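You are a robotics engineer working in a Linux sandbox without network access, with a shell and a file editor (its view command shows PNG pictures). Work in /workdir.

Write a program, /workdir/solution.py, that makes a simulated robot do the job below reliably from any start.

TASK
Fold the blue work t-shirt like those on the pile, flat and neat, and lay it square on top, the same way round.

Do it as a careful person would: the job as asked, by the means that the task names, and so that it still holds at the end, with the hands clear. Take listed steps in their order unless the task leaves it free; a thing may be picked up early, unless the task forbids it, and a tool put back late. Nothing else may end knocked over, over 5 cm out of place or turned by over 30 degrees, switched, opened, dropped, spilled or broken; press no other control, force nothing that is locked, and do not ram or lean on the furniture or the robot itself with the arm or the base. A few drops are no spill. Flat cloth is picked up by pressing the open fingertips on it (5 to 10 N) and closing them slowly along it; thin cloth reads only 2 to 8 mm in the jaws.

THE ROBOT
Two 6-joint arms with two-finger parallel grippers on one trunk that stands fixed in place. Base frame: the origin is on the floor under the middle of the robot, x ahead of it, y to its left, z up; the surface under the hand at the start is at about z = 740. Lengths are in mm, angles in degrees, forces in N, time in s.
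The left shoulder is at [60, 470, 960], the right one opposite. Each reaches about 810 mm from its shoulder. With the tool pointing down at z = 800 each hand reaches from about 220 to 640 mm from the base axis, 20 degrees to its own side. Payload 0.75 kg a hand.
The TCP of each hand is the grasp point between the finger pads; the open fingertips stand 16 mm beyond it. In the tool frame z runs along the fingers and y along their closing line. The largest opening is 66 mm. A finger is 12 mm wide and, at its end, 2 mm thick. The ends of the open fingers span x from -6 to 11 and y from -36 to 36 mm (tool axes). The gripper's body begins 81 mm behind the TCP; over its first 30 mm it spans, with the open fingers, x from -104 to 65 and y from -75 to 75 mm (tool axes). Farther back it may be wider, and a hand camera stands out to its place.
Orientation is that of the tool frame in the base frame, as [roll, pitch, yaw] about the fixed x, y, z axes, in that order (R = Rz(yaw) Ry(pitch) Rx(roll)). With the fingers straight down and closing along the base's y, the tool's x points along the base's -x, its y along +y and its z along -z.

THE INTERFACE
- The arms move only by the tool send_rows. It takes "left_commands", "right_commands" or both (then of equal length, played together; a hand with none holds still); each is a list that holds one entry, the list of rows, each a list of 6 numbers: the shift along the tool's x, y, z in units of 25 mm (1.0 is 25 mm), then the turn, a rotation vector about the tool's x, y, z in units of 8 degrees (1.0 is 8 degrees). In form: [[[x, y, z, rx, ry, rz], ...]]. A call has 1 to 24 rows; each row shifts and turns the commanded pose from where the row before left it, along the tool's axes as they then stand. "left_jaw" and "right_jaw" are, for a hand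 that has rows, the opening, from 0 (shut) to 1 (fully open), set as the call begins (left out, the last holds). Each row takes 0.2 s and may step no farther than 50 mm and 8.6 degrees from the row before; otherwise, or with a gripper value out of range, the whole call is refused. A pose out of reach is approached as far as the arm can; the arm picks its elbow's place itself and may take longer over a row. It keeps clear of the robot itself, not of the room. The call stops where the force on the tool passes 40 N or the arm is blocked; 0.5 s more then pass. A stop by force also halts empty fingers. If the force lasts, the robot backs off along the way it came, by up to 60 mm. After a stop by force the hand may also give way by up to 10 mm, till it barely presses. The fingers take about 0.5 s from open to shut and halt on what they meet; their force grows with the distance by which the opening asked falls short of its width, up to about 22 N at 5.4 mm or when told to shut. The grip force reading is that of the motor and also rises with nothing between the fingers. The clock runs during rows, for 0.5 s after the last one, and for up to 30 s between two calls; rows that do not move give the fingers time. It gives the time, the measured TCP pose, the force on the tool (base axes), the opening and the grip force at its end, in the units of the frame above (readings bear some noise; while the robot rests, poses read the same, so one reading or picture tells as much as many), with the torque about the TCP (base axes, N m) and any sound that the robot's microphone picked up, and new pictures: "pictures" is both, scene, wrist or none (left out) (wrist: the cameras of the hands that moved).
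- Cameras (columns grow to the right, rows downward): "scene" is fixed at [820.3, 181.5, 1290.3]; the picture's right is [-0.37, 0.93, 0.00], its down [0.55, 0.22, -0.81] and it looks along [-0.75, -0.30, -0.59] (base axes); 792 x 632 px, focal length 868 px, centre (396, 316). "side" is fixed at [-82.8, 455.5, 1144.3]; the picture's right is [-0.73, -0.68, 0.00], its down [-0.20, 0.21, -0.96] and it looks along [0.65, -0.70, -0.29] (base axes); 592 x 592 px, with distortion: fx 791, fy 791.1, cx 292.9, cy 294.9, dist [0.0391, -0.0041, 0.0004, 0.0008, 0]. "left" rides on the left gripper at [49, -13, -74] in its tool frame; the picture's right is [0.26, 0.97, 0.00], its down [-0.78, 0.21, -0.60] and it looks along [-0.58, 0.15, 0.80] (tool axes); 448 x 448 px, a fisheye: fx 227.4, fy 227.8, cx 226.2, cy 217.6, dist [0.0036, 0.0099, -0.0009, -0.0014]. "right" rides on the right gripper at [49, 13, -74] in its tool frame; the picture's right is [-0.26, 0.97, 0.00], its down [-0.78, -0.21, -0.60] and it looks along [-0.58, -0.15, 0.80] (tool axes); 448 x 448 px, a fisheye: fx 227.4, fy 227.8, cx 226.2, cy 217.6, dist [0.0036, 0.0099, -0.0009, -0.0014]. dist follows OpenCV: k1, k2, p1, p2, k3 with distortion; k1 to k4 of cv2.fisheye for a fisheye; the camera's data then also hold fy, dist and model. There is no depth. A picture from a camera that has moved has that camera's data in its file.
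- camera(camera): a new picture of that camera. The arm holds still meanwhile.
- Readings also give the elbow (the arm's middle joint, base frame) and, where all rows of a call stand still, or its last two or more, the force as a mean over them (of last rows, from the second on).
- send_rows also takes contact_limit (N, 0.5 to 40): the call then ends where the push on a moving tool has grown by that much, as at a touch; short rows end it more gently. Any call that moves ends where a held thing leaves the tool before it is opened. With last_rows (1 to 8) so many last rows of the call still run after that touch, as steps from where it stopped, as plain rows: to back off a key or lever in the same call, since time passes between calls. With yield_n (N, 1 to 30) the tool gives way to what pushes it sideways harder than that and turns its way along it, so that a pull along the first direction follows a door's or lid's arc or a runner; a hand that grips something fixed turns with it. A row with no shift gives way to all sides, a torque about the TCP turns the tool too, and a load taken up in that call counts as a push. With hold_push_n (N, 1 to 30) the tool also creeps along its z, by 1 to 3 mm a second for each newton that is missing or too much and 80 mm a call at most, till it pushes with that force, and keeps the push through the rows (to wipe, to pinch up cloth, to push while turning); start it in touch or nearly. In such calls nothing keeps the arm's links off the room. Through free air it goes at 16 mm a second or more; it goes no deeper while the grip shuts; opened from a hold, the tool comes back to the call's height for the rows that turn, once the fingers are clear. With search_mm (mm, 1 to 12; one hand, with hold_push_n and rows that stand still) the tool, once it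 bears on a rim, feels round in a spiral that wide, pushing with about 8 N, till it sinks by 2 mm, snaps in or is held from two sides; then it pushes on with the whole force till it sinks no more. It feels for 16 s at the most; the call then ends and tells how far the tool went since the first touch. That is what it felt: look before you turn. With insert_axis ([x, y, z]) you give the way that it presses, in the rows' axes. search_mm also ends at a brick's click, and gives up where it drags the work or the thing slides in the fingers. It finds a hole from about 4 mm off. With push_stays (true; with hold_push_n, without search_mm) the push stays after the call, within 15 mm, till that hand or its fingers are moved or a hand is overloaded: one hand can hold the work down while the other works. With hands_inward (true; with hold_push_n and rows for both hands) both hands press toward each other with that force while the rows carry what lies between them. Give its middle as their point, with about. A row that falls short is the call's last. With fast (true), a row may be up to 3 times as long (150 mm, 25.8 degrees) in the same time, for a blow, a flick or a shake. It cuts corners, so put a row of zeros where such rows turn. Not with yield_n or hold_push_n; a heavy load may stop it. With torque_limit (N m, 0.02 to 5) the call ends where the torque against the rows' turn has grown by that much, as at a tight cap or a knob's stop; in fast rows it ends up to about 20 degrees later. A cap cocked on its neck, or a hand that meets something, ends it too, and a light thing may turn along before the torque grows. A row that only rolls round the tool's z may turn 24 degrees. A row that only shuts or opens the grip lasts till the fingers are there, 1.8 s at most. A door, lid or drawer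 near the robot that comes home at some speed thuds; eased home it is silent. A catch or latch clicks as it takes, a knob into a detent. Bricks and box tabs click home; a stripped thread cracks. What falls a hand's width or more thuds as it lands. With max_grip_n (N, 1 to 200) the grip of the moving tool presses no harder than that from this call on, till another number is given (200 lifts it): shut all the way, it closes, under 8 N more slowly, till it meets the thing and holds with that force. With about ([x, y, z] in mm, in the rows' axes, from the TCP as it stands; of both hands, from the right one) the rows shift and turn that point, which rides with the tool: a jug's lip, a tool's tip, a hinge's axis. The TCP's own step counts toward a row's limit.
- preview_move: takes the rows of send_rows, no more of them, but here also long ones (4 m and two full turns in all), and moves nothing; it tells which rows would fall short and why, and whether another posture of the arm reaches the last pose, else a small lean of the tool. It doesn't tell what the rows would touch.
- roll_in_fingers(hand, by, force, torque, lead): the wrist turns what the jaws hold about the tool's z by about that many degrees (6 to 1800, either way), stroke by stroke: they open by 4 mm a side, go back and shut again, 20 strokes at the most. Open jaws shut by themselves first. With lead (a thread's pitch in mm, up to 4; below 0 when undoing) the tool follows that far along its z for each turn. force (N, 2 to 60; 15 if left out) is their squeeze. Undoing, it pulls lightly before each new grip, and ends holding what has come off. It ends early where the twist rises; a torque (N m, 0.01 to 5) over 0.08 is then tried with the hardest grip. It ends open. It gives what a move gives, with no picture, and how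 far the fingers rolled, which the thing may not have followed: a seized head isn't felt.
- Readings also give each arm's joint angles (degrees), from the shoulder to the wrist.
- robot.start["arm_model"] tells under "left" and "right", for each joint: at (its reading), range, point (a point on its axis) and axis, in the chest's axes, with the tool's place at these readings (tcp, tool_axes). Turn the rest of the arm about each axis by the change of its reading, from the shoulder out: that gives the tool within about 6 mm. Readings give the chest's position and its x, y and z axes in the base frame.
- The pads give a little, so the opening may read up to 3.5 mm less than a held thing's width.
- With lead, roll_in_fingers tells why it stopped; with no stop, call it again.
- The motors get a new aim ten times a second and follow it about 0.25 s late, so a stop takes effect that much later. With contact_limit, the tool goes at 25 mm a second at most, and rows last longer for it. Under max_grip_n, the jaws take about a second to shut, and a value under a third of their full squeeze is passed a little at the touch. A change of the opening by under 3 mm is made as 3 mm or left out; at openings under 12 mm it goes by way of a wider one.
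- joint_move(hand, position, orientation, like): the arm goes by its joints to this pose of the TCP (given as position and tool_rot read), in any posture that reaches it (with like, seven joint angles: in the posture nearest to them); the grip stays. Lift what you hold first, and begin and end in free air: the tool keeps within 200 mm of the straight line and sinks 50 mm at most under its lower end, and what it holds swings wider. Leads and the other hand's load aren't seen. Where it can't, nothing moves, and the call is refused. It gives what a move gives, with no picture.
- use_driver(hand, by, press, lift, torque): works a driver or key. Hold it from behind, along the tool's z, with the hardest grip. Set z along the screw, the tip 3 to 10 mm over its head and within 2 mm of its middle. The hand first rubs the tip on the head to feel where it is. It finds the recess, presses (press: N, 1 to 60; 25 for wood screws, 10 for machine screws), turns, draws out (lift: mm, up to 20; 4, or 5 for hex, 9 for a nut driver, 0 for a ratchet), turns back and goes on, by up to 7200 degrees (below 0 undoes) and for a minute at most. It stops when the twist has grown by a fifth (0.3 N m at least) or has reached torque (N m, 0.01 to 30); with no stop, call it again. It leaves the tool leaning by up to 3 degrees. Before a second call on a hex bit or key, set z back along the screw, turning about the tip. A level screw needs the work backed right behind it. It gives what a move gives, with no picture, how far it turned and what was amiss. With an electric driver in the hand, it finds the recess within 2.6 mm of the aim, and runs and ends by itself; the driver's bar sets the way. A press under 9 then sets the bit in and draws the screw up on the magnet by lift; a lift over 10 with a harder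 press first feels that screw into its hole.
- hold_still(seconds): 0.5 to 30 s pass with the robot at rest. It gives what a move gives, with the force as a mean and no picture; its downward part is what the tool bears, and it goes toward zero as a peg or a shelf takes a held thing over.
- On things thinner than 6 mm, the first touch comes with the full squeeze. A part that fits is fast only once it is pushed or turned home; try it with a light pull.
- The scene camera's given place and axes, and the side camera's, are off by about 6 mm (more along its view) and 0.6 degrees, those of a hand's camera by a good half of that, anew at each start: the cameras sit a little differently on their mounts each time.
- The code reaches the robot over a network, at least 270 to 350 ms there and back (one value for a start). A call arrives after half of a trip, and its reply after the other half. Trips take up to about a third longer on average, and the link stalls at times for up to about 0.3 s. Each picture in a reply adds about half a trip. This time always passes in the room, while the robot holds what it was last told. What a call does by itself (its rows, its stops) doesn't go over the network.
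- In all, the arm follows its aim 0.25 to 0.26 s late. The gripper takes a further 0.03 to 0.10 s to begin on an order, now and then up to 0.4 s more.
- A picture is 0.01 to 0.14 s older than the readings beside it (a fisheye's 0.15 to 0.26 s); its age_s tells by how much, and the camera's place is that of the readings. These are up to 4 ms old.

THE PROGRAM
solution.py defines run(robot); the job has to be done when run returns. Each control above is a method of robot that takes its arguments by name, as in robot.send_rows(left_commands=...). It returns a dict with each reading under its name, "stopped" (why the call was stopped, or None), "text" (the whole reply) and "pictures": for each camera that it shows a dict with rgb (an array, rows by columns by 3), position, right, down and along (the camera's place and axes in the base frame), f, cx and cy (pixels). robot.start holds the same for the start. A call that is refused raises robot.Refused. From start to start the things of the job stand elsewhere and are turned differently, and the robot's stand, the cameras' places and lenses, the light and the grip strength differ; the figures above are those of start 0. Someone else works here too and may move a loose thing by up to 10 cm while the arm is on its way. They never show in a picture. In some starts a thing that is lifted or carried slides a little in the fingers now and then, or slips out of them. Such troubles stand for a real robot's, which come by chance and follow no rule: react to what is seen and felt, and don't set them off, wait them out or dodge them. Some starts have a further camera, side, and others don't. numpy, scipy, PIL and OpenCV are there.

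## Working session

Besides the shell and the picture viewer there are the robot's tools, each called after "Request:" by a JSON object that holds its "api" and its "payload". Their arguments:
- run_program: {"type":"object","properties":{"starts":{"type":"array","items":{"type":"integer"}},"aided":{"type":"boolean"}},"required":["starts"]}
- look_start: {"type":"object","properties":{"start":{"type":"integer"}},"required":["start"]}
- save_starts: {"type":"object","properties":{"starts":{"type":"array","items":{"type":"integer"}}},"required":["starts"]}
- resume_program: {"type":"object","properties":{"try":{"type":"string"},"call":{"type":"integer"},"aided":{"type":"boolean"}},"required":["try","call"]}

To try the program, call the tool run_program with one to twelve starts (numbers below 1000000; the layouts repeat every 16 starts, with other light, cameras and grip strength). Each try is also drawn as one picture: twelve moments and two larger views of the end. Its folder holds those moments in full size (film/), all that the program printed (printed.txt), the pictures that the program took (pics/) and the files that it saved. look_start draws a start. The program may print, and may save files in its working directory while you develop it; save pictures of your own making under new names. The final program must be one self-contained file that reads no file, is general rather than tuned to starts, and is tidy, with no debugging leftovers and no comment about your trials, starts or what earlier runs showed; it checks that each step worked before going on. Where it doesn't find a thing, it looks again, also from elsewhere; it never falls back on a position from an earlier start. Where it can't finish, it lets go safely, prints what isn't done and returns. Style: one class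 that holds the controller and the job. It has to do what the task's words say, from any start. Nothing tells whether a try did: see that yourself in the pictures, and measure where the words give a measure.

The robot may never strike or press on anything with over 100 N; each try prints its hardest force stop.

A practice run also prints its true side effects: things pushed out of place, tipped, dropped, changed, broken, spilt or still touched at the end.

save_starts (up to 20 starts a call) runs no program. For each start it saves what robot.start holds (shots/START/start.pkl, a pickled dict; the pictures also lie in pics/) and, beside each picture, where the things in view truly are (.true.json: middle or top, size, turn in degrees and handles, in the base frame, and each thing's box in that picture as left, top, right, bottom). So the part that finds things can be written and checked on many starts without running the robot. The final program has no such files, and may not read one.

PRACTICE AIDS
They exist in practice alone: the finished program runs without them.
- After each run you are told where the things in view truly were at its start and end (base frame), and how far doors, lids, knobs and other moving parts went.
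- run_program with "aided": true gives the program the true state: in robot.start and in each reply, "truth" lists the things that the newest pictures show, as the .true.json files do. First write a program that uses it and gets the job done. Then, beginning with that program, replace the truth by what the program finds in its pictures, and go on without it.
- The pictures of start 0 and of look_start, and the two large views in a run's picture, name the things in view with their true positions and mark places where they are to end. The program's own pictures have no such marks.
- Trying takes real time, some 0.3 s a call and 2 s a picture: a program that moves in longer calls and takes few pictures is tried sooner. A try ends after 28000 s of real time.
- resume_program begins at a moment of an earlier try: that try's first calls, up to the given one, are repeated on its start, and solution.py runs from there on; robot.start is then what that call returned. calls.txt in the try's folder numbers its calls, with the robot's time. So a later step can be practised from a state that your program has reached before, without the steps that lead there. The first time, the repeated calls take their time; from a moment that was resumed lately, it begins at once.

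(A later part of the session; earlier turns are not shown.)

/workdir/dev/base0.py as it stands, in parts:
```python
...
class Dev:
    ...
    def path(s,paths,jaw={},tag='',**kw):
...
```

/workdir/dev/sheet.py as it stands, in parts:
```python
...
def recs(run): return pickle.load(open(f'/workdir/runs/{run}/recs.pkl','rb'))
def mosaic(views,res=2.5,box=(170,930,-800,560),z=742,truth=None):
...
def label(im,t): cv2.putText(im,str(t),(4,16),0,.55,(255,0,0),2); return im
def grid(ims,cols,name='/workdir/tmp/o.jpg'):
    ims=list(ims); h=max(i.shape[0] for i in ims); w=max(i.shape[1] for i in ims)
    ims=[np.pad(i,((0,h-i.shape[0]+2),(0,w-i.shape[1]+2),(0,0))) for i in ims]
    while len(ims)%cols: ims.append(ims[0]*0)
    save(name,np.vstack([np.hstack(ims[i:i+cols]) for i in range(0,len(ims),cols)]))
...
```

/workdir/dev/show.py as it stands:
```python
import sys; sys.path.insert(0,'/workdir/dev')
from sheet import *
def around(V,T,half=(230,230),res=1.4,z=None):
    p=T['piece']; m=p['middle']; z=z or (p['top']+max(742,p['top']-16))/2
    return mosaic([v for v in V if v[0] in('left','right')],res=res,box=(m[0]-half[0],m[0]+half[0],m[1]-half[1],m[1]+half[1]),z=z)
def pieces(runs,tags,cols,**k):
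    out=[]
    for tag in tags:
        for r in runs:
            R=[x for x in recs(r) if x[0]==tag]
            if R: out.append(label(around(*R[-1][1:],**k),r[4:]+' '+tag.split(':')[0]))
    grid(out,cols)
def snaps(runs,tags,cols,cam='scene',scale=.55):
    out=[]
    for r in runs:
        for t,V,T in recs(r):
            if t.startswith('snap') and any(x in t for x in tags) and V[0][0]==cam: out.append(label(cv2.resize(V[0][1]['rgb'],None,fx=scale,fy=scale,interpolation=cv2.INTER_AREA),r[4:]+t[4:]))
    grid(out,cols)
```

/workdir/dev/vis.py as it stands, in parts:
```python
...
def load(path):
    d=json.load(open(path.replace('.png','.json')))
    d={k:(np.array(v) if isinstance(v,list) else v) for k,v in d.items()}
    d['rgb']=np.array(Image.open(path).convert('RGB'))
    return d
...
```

View /workdir/tmp/o1.jpg

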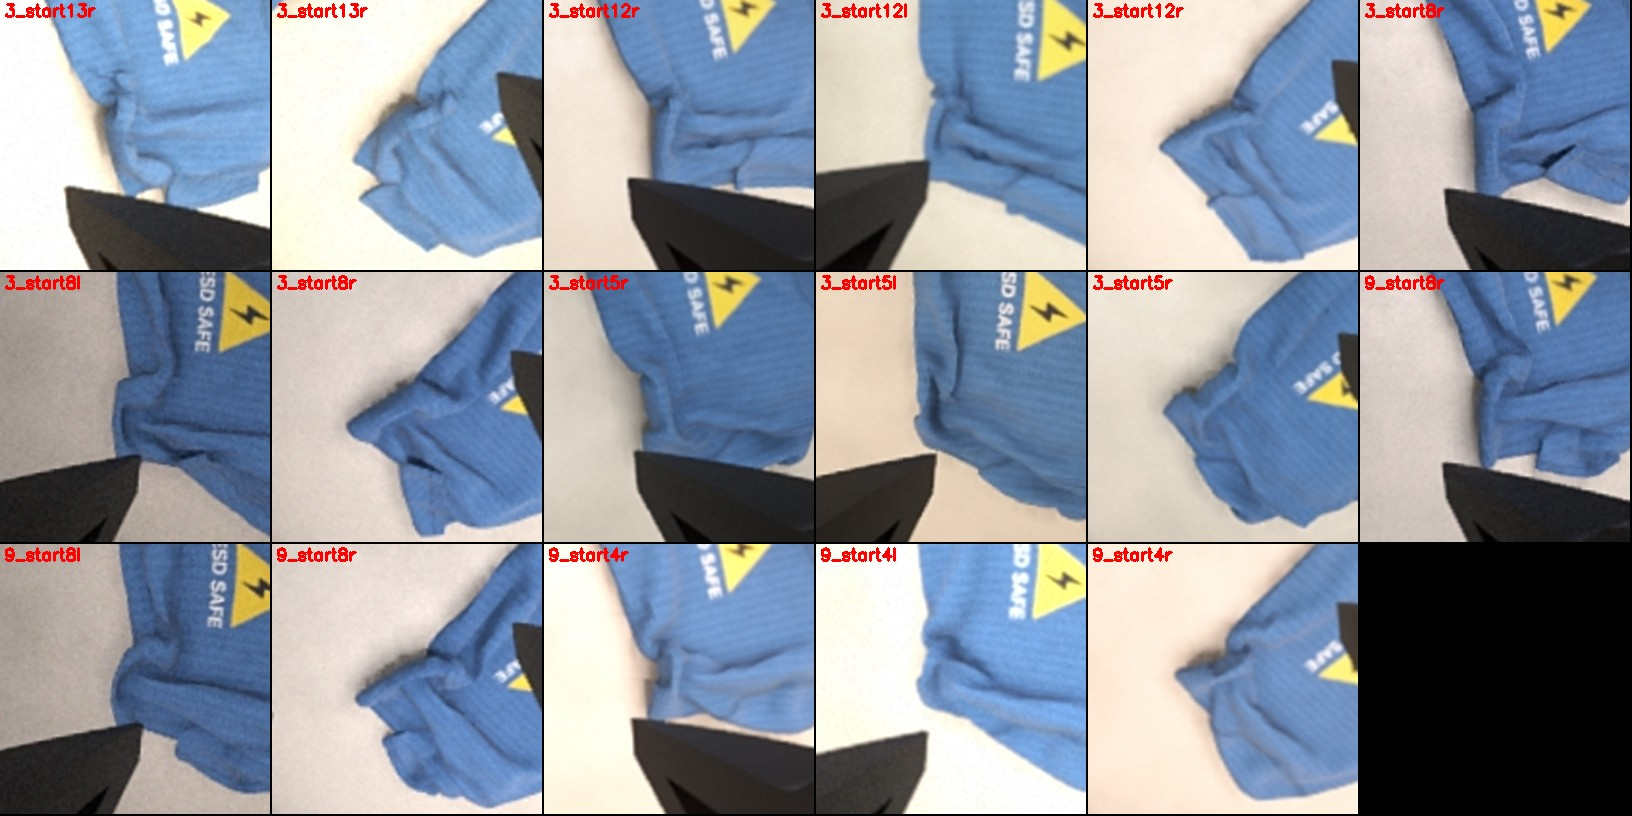

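View /workdir/tmp/o.jpg

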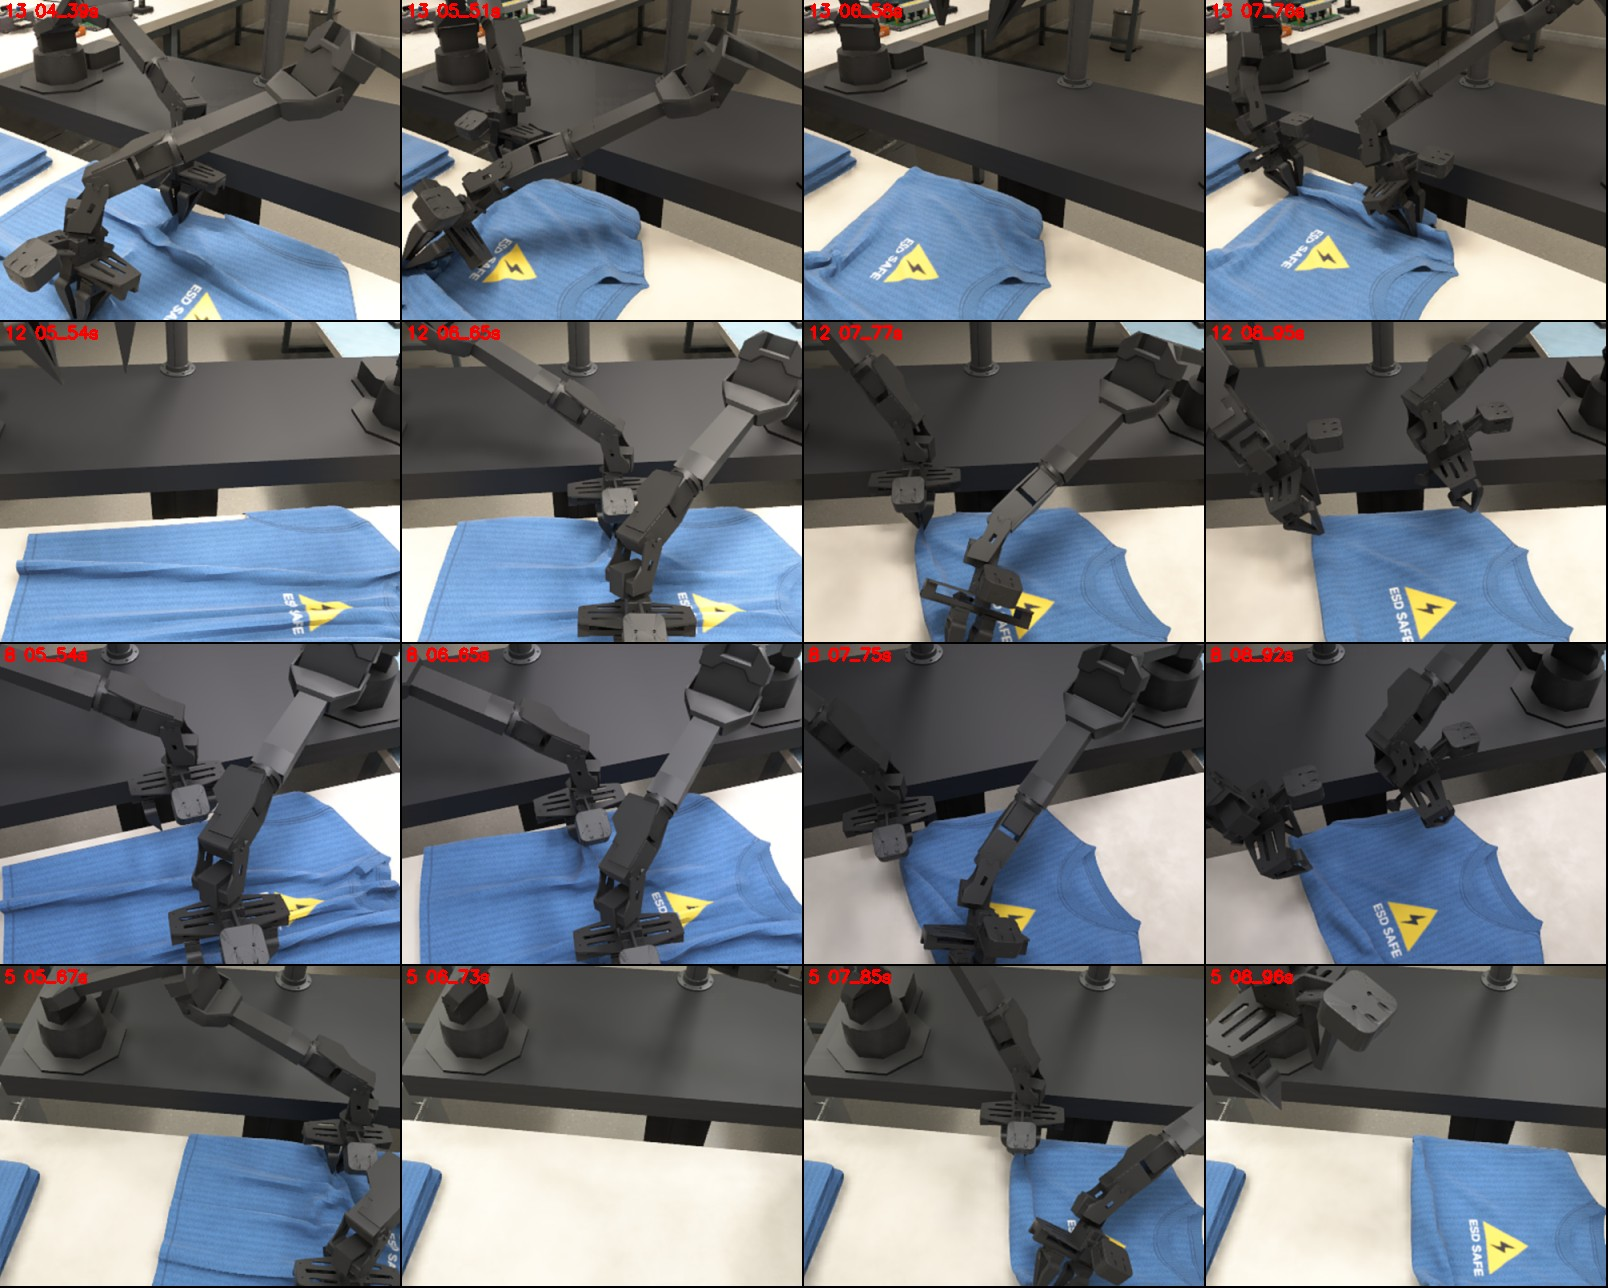

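```bash
cd /workdir; python3 - <<'E'
import json,glob,collections
for k in range(16):
    things={}
    for f in glob.glob(f'shots/{k}/pics/*.true.json'):
        T=json.load(open(f)); T=T['things'] if isinstance(T,dict) else T
        for t in T: things[t['name']+str(t.get('centre'))]=t
    sh=[t for t in things.values() if 'work' in t['name']]
    print(k,sh and sh[0]['centre'][1],[(t['name'][:18],[int(v) for v in t['centre']],[int(v) for v in t.get('size',[])]) for t in things.values() if 'shirt' not in t['name'] and t['centre'][1]<1000 and t['centre'][0]>150][:6])
E
python3 - <<'E'
import sys,glob; sys.path.insert(0,'/workdir/dev')
from show import *
out=[]
for r in ('019_start1','019_start5','019_start7'):
    V=[v for t,V,T in recs(r) if t in('survey:shirt','draw_within_reach:shirt') for v in V if v[0] in ('left','right')]
    V=[v for t,V,T in recs(r) if t in('survey:shirt',) for v in V if v[0] in ('left','right')]
    out.append(label(mosaic(V,res=2.4,box=(100,1050,-350,950)),r))
grid(out,3)
E
```

```text
0 6.0 []
1 -94.0 []
2 6.0 []
3 -44.0 []
4 6.0 []
5 -94.0 []
6 -94.0 []
7 -44.0 []
8 56.0 []
9 -44.0 []
10 56.0 []
11 -44.0 []
12 56.0 []
13 106.0 []
14 -44.0 []
15 6.0 []
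```

View /workdir/tmp/o.jpg

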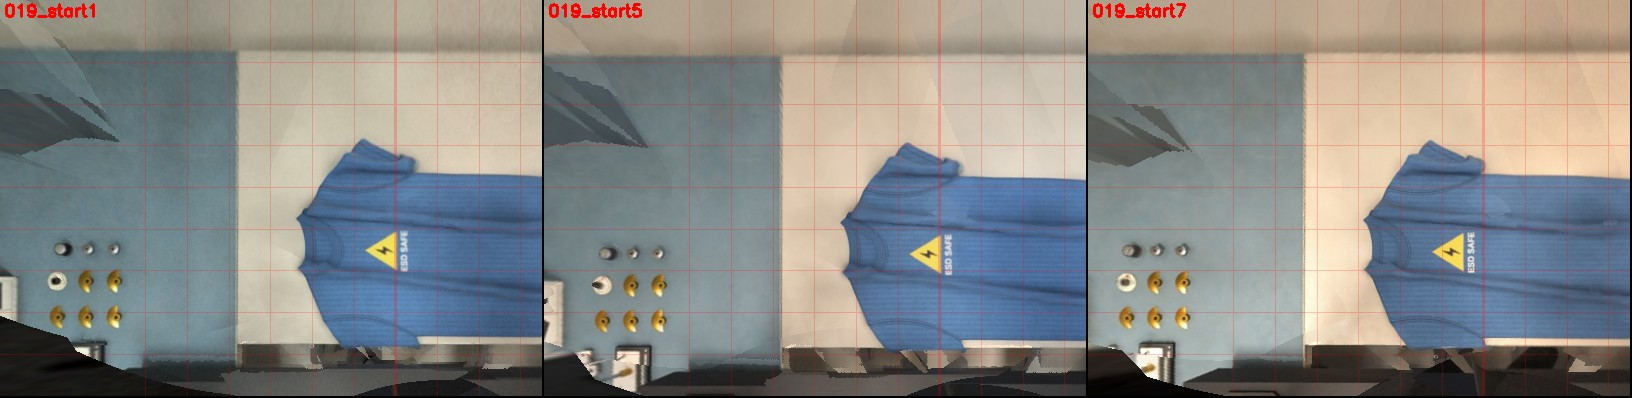

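```bash
cd /workdir; ls; ls dev; wc -l dev/core.py dev/see.py dev/job.py dev/devx.py; cat dev/job.py
```

```text
__pycache__
dev
pics
runs
shots
solution.py
start0
tmp
base0.py
build.sh
buildr.sh
calib.py
calib2.py
core.py
core_old.py
core_x3.py
core_x4.py
devx.py
e1.py
e10.py
e11.py
e12.py
e13.py
e14.py
e15.py
e2.py
e3.py
e3b.py
e4.py
e5.py
e6.py
e7.py
e8.py
e9.py
fake.py
job.py
job_classic.py
job_old.py
job_x3.py
job_x4.py
job_x5.py
job_x6.py
job_x7.py
lays.py
mk.sh
mk2.py
off.py
r1.py
r2.py
resume.py
see.py
see_old.py
see_x3.py
see_x4.py
sheet.py
show.py
states.py
t1.py
tab.py
tab2.py
tab3.py
tab4.py
tab5.py
vis.py
  412 dev/core.py
  134 dev/see.py
  351 dev/job.py
   63 dev/devx.py
  960 total
    # ---- looking

    def eye_pose(self, hand, xy, yaw):
        """A pose whose camera has a clear view of the table around this point."""
        out = bearing(lifted(xy, 0) - self.shoulder[hand])
        for lean in range(0, 60, 2):
            axes = tool_axes(yaw, lean, out)
            tip = lifted(xy, CLOTH) - 390 * axes[:, 2]
            if self.reachable(hand, tip, axes):
                break
        return tip, axes

    def look(self, poses):
        self.move(poses, hold=2, jaw=1.0, pictures="wrist")
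        return self.views()

    def look_down(self, places, yaws=(0, 65)):
        if self.goal[next(iter(places))][1][1, 1] < 0.8:
            yaws = yaws[::-1]
        return [view for yaw in yaws for view in self.look(
            {hand: self.eye_pose(hand, xy, -SIDE[hand] * yaw) for hand, xy in places.items()})]

    def find(self, name, places, near, height, doubt=3, radius=265, without=None, views=()):
        """Measures the garment near the given point, looking from elsewhere until it shows."""
        views = list(views)
        for shift, yaws in (((0, 0), (0, 65)), ((-60, 90), (30, -25)), ((60, -90), (50, -10))):
            if places:
                views += self.look_down({hand: np.add(xy, shift) for hand, xy in places.items()}, yaws)
            marks = [p for p in self.prints(views, height, doubt) if np.linalg.norm(p[:2] - near) < 220]
            if marks:
                piece = self.piece_at(views, min(marks, key=lambda p: np.linalg.norm(p[:2] - near)), radius, without)
                if piece:
                    piece.views = views
                    return piece
        raise Unfinished(f"I can't make out the {name}")

    def find_folded(self, name, middle, height, hands=HANDS, **options):
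        hand = "left" if middle[1] > 0 and "left" in hands else "right"
        return self.find(name, {hand: middle}, middle, height, **options)

    def find_shirt(self, mark):
        """The open or halved shirt, whose print is near this point."""
        places = {"left": mark + [0, 40], "right": mark - [0, 260]}
        shirt = self.find("shirt", places, mark, CLOTH + 3, radius=620, without=self.pile)
        return shirt if shirt.length > 520 else self.by_collar(shirt)

    def survey(self):
        """Finds the shirt and the pile, and learns the arms' and cameras' errors from the pictures."""
        views = self.views()
        for x, y, z, yaw, lean in ((380, 230, 1090, 0, -8), (500, 200, 980, 45, 10), (380, 250, 920, 75, 0),
                                   (560, 230, 920, -10, 15), (440, 450, 1110, 0, 0)):
            views += self.look({h: (np.array([x, SIDE[h] * y - 30, z]), tool_axes(-SIDE[h] * yaw, lean)) for h in HANDS})
        for x, y in ((400, 330), (560, 560), (330, 620), (None, None)):
            marks = sorted(self.prints(views, TABLE + 20, 10), key=lambda p: abs(p[1]))
            if len(marks) >= 2:
                break
            if x is None:
                raise Unfinished("I can't find both the shirt and the pile")
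            views += self.look_down({hand: (x, SIDE[hand] * y) for hand in HANDS})
        shirt, pile = marks[0][:2], marks[1][:2]
        way, apart = unit(shirt - pile), np.linalg.norm(shirt - pile)
        self.calibrate(views, lambda xy: np.abs((xy - pile) @ way - (apart + 460) / 2) < (apart + 140) / 2)
        self.pile = self.topmost = self.find_folded("pile", pile, TABLE + 30, doubt=20, views=views)
        return self.find("shirt", None, shirt, CLOTH, radius=620, without=self.pile, views=views)

    # ---- handling cloth

    def pinch(self, spots, yaw, surface=CLOTH, leans=(0,), thickness=THINNEST, mark=None):
        """Presses the open fingertips on the cloth at these spots and closes them, if the print is still at its mark."""
        hands, drift = list(spots), {hand: 0.0 for hand in spots}

        def over(height):
            return {h: (poses[h][0] + UP * (self.level[h] + rim[h] + height) - drift[h], poses[h][1]) for h in hands}

        for lean in leans:
            poses = {hand: self.pinch_pose(hand, spots[hand], yaw, surface, lean) for hand in hands}
            if all(poses.values()):
                rim = {hand: 8.5 * abs(axes[2, 0]) for hand, (_, axes) in poses.items()}
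                if self.is_clear(over(80), over(-14)):
                    break
        else:
            raise Unfinished("the shirt lies out of reach")
        self.move(over(80), jaw=1.0, pictures=None if mark is None else "wrist")
        if mark is not None:
            shifts = [np.linalg.norm(p[:2] - mark) for p in self.prints(self.views(), surface, 3)]
            self.note("lean", lean=lean, shifts=shifts, snap=False)
            if shifts and 30 < min(shifts) < 160:
                raise Missed("the shirt keeps being moved")
        for push, least in ((8, thickness), (10, thickness), (12, THINNEST)):
            self.descend(over(26), jaw=1.0)
            drift = {h: (self.tip_pose(h)[0] - self.goal[h][0]) * [1, 1, 0] for h in poses}
            self.move(over(-4), step=14)
            for _ in range(3):
                lack = {h: np.clip((push - self.reading[h + "_wrist_force"][2]) / 1.2, 0, 5) for h in hands}
                if max(lack.values()) < 1.2:
                    break
                self.move({h: (self.goal[h][0] - UP * lack[h], self.goal[h][1]) for h in hands})
            if surface == CLOTH:
                self.level.update({h: np.clip(self.tip_pose(h)[0][2] - rim[h] - CLOTH, -8, 8) for h in hands})
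            self.move(self.shifted(hands, 0), hold=1, jaw=0, max_grip_n=GRIP)
            for hand in hands:
                self.goal[hand] = lifted(self.goal[hand][0] + drift[hand], surface), self.goal[hand][1]
            hands = [hand for hand in hands if not self.holds(hand, least)]
            if not hands:
                return
            self.move(self.shifted(hands, -2 * UP), jaw=1.0)
            self.move(over(45))
        raise Missed("the fingers don't catch the cloth")

    def holds(self, hand, least=THINNEST):
        return least < self.reading[hand + "_gripper_width"] < 15

    def carry(self, legs, step, failure=Unfinished):
        if not self.move(*legs, step=step):
            raise failure("the arms were stopped while they carried the shirt")
        if not all(self.holds(hand) for hand in legs[0]):
            raise failure("the shirt slipped from the fingers")

    def release(self, hands, away=(0, 0), opening=0.3):
        away = lifted(away, 0)
        self.move(self.shifted(hands, 0), jaw=opening)
        self.move(self.shifted(hands, 8 * away + 10 * UP), self.shifted(hands, 12 * away + 70 * UP), step=25)

    def let_go(self):
        """Lowers whatever the hands still hold, opens them and lifts them clear."""
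        holding = [hand for hand in HANDS if self.holds(hand)]
        if holding:
            self.move({h: (self.goal[h][0] - UP * max(self.goal[h][0][2] - TABLE - 90, 0), self.goal[h][1]) for h in holding})
            self.release(holding)
        self.move({h: (self.goal[h][0] + UP * max(TABLE + 150 - self.goal[h][0][2], 0), self.goal[h][1]) for h in HANDS}, jaw=1.0)

    def rest(self, hands=HANDS):
        self.move({hand: self.rest_pose(hand) for hand in hands})

    @staticmethod
    def rest_pose(hand):
        return np.array([380.0, 380.0 * SIDE[hand], 1080.0]), tool_axes()

    # ---- sliding the pile

    def push_pile(self, middle, angle, hands):
        """Pushes the pile by one side along a bend toward this place, and returns how far it should have gone.

        A push ends early where the bend changes, the arm's reach ends, or the place is near enough for a last look.
        """
        pile = self.pile
        way = middle - pile.middle
        side = 90 * np.sign(way @ heading(angle + 90))
        length = np.linalg.norm(way)
        askew = (bearing(way) - pile.angle - side + 180) % 360 - 180
        last_turn = np.clip(angle - pile.angle, -BEND * length, BEND * length)
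        bow = np.clip(6 * askew - 3 * last_turn, abs(last_turn) - BEND * length, BEND * length - abs(last_turn))
        shares = np.linspace(0, 1, int(length / 16) + 2)
        facings = pile.angle + side + last_turn * shares + bow * shares * (1 - shares)
        levers = FRICTION_RADIUS ** 2 * np.radians(last_turn + bow * (1 - 2 * shares)) / length
        track = np.vstack([[0, 0], np.cumsum(heading((facings[1:] + facings[:-1]) / 2).T, 0)])
        track = pile.middle + track * (way @ heading(angle + side)) / (track[-1] @ heading(angle + side))
        count = np.sum((np.abs(levers - levers[0]) < 50) & ((length < 250) | (length * (1 - shares) > 130)))
        count = max(count, min(len(track), 7))
        lever = levers[:count].mean()

        def pose(hand, i, back=0.0, height=0.0):
            tip = track[i] - (pile.width / 2 + 6 + back) * heading(facings[i]) + lever * heading(facings[i] - 90)
            return lifted(tip, TABLE + 13 + self.level[hand] + height), tool_axes(facings[i], self.V["plean"], facings[i])

        def strain(hand, i, back=0.0):
            return self.limits(hand, *self.motor_pose(hand, *pose(hand, i, back)))[0]

        def pushing(i, back=0.0):
            """Joint friction leaves an arm that draws in lower than one that reaches out."""
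            reach = [np.linalg.norm(pose(hand, i, b)[0] - self.shoulder[hand]) for b in (40, 0)]
            return pose(hand, i, back, self.V["ff"] * np.clip((reach[0] - reach[1]) / 8, 0, 1))

        hand = min(hands, key=lambda h: max(strain(h, 0, 28), strain(h, min(5, count - 1))))
        last = max(i for i in range(count) if i == 0 or strain(hand, i) < 25)
        self.move({h: pose(h, 0, 28, 130) if h == hand else self.rest_pose(h) for h in hands}, jaw=1.0)
        self.descend({hand: pose(hand, 0, 28)}, step=30)
        self.follow({hand: [pushing(0, 14)] + [pushing(i) for i in range(last + 1)]}, hold=1)
        away = -lifted(heading(facings[last]), 0)
        self.move(self.shifted([hand], 30 * away + 8 * UP), self.shifted([hand], 45 * away + 130 * UP), step=30)
        self.note("pushed", snap=False, hand=hand, last=(last, len(track)), lever=round(lever), bow=round(bow / 4), expect=track[last], angle=round(facings[last] - side, 1))
        return track[last] - pile.middle

    def find_pile(self, shift, hands):
        """Follows the pile by the print on its top."""
        seen = self.find_folded("pile", self.topmost.mark + shift, self.topmost.top, hands)
        self.pile, self.topmost = self.carried_with(self.pile, self.topmost, seen), seen
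        self.note("pile", snap=False, middle=self.pile.middle, angle=round(self.pile.angle, 1))

    def slide_pile(self, middle, angle, hands):
        way = np.sign(middle[1] - self.pile.middle[1])
        for _ in range(6):
            if (middle[1] - self.pile.middle[1]) * way < 10:
                break
            self.find_pile(self.push_pile(middle, angle, hands), hands)
        if np.linalg.norm(middle - self.pile.middle) > 45:
            raise Unfinished("the pile doesn't slide to its place")

    # ---- the steps of the job

    def draw_within_reach(self, shirt):
        """Draws the open shirt along by its neck until both hands can take it by the waist."""
        shift = self.V["shift_y"] - self.spot(shirt, self.pile.low, 0)[1]
        if shift < 25:
            return shirt
        self.rest(["right"])
        self.pinch({"left": self.spot(shirt, self.V["neck"], 0)}, shirt.angle - 90 + self.V["neck_yaw"], mark=shirt.mark)
        end = np.array([self.V["shift_x"], shift - self.V["gain"], self.level["left"]])
        self.carry([self.shifted(["left"], s) for s in (22 * UP, end + 22 * UP, end)], 25, Missed)
        self.release(["left"], opening=1.0)
        return self.find_shirt(shirt.mark + [0, shift])

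    def fold_across(self, shirt):
        """Hangs the shirt by its waist and lays it down with the hem half under the collar half."""
        line = self.pile.low - self.V["fold"]
        seam = self.extent(shirt, 1, line - 40, line + 40)[0]
        hem = [self.extent(shirt, 0, right - 25, right + 25)[0] for right in (-150, 0, 100)]
        spots = {"right": self.spot(shirt, line + hem[0] - hem[1], seam + self.V["near_in"]),
                 "left": self.spot(shirt, line + hem[2] - hem[1], self.V["far_at"])}
        spots["right"][0] = max(spots["right"][0], FRONT + 8)
        self.note("spots", hem=hem, seam=seam, spots=spots, snap=False)
        self.pinch(spots, shirt.angle - 90, leans=(10, 0), mark=shirt.mark)
        grips = dict(self.goal)
        span = self.V["span"] - (spots["right"] - self.spot(shirt, 0, seam + self.V["near_in"])) @ shirt.right
        hang, start, top = self.pile.length - 10, spots["right"][1], 250

        def held(y, high):
            return {"right": self.pitched("right", np.array([FRONT, y, CLOTH + high]), grips["right"][1], 0),
                    "left": (np.array([FRONT + span, y, CLOTH + high]), grips["left"][1])}

        self.carry([self.shifted(HANDS, 40 * UP)], 30, Missed)
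        self.carry([held(start + 25, 110), held(top - 70, hang + 20), held(top, hang + 28)], 30)
        end = top - hang - self.V["drag"]
        self.carry([held(top - 15, hang - 15), held(end + self.V["late"], 45), held(end, 16)], 24)
        self.release(HANDS, (0, -1))
        shirt = self.find_shirt(np.array([FRONT + 190, end + 140]))
        if abs(shirt.length - self.pile.length) > 45:
            raise Unfinished("the cross fold hasn't come out")
        return shirt

    def take_by_side(self, shirt):
        """Pinches the halved shirt at both ends of the line of its near side fold."""
        line = -self.pile.width / 2 + self.V["line"]
        low = self.extent(shirt, 0, line - 10, line + 40)[0]
        span = max(shirt.high - self.V["shoulder"] - low - 22, 236)
        spots = {"right": self.spot(shirt, low + 22, line), "left": self.spot(shirt, low + 22 + span, line)}
        self.pinch(spots, shirt.angle, CLOTH + 3, leans=(25, 17, 9), thickness=4.5, mark=shirt.mark)
        hold = SimpleNamespace(start=spots["right"], angle=shirt.angle, span=span, middle=(shirt.high - low) / 2 - 22,
                               axes={hand: turn(UP, -shirt.angle) @ self.goal[hand][1] for hand in HANDS})
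        self.carry([self.held(hold, hold.start, hold.angle, CLOTH + 25)], 24, Missed)
        return hold

    def held(self, hold, start, angle, height):
        """Both hands' poses with the held line at this height, running from this point toward this bearing."""
        tips = {"right": start, "left": start + hold.span * heading(angle)}
        return {h: (lifted(tips[h], height + self.level[h]), turn(UP, angle) @ hold.axes[h]) for h in HANDS}

    def draw_aside(self, hold):
        """Draws the shirt to the left, out of the pile's way; the right hand lets go and the left one keeps its hold."""
        end, hold.angle = np.array(self.V["end"], float), self.V["end_angle"]
        self.carry([self.held(hold, end + self.V["via"], hold.angle, CLOTH + 25), self.held(hold, end, hold.angle, CLOTH + 14)], 24)
        self.move(self.shifted(["right"], -14 * UP), hold=1)
        hold.start = self.tip_pose("right")[0][:2]
        self.release(["right"], opening=1.0)

    def fold_sides(self, hold):
        """Hangs the halved shirt by one fold line and lays it on the pile so that both sides end underneath."""
        self.pinch({"right": hold.start}, hold.angle, CLOTH + 3, leans=(25, 17, 9), thickness=4.5)
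        hold.axes["right"] = turn(UP, -hold.angle) @ self.goal["right"][1]
        hold.span += self.V["taut"]
        pile = self.pile
        up = (pile.low + pile.high) / 2 - hold.middle + self.V["dup"]

        def held(start, angle, height):
            return {h: self.pitched(h, *pose, angle) for h, pose in self.held(hold, start, angle, height).items()}

        def above(right, height, twist):
            """The held line over the pile; the twist sets its collar end so much farther left."""
            return held(self.spot(pile, up, right), pile.angle + bearing((hold.span, twist)), pile.top + 8 + height)

        near, far, wide = pile.sides[0] + self.V["dnear"], pile.sides[1] + self.V["dx"], pile.width + self.V["dz"]
        tw, tw2, dip = self.V["twist"], self.V["twist2"], self.V["dip"]
        self.carry([held(hold.start + [15, 0], hold.angle, CLOTH + 70),
                    held(hold.start + [15, -20], hold.angle - 5, CLOTH + 330),
                    held(hold.start + [0, -60], (hold.angle + pile.angle) / 2, CLOTH + 500),
                    above(far - 210, wide + 205, tw2)], 32)
        self.carry([above(far - 184, wide + 175, tw2), above(far, wide, tw), above(far, wide - dip, tw)], 22)
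        self.carry([above(far - 110, wide - 110 - dip / 3, (tw + tw2) / 2), above(near + 30, 42, tw2), above(near, 18, tw2)], 22)
        self.release(HANDS, -pile.right)
        self.move(self.shifted(["left"], 80 * UP), {"left": self.rest_pose("left")})

    def pat_flat(self):
        """Presses the side folds down with the open fingertips."""
        pile, legs = self.pile, []
        left, right = pile.sides + (35, -35)
        for up, across in ((pile.low + 65, left), (pile.low + 65, right), (pile.low + 160, right), (pile.low + 255, right)):
            tip = self.spot(pile, up, across)
            axes = tool_axes(90, 12, bearing(lifted(tip, 0) - self.shoulder["right"]))
            legs += [{"right": (lifted(tip, pile.top + self.level["right"] + height), axes)} for height in (95, 30, 8, 8, 95)]
        self.move(*legs, step=30, jaw=1.0)

    def check_fold(self):
        """Measures the folded shirt against the pile beneath it, and returns what is amiss."""
        pile = self.pile
        shirt = self.topmost = self.find_folded("folded shirt", pile.mark, pile.top + 22, doubt=8)
        outline = (shirt.area - pile.mark) @ np.array([pile.up, pile.right]).T
        beyond = np.r_[[pile.low, pile.sides[0]] - outline.min(0), outline.max(0) - [pile.high, pile.sides[1]]]
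        offset = (shirt.mark - pile.mark) @ np.array([pile.up, pile.right]).T
        self.note("checked", snap=False, beyond=beyond, offset=offset, turn=round(shirt.tri - pile.angle, 1))
        return [fault for fault, found in (
            ("the shirt sticks out past the pile", beyond.max() > 25),
            ("the shirt doesn't lie square on the pile", np.abs(offset).max() > 25 or abs(shirt.tri - pile.angle) > 10)) if found]

    def surely(self, step, shirt):
        """Does a step, and begins it anew from a fresh look where the shirt has moved or escapes the fingers."""
        for _ in range(2):
            try:
                return step(shirt)
            except Missed:
                self.let_go()
                shirt = self.find_shirt(shirt.mark)
        return step(shirt)

    def fold_onto_pile(self):
        shirt = self.surely(self.draw_within_reach, self.survey())
        shirt = self.surely(self.fold_across, shirt)
        hold = self.surely(self.take_by_side, shirt)
        self.draw_aside(hold)
        self.find_pile(0, ["right"])
        self.home = self.pile
        self.slide_pile(np.array([self.V["pile_x"], hold.start[1] - self.V["gap"]]), 0.0, ["right"])
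        self.fold_sides(hold)
        if self.V["peek"]: self.find_folded("unpatted shirt", self.pile.mark, self.pile.top + 22, doubt=8)
        self.pat_flat()
        return self.check_fold()

    def put_pile_back(self):
        if self.home is not None:
            self.slide_pile(self.home.middle, self.home.angle, HANDS)
        self.rest()

    def work(self):
        faults = []
        for part in (self.fold_onto_pile, self.put_pile_back):
            try:
                faults += part() or []
            except (Unfinished, self.robot.Refused) as error:
                faults.append(str(error))
                self.let_go()
                self.rest()
        print("Not done: " + "; ".join(faults) if faults else "The shirt lies folded on the pile.")
```

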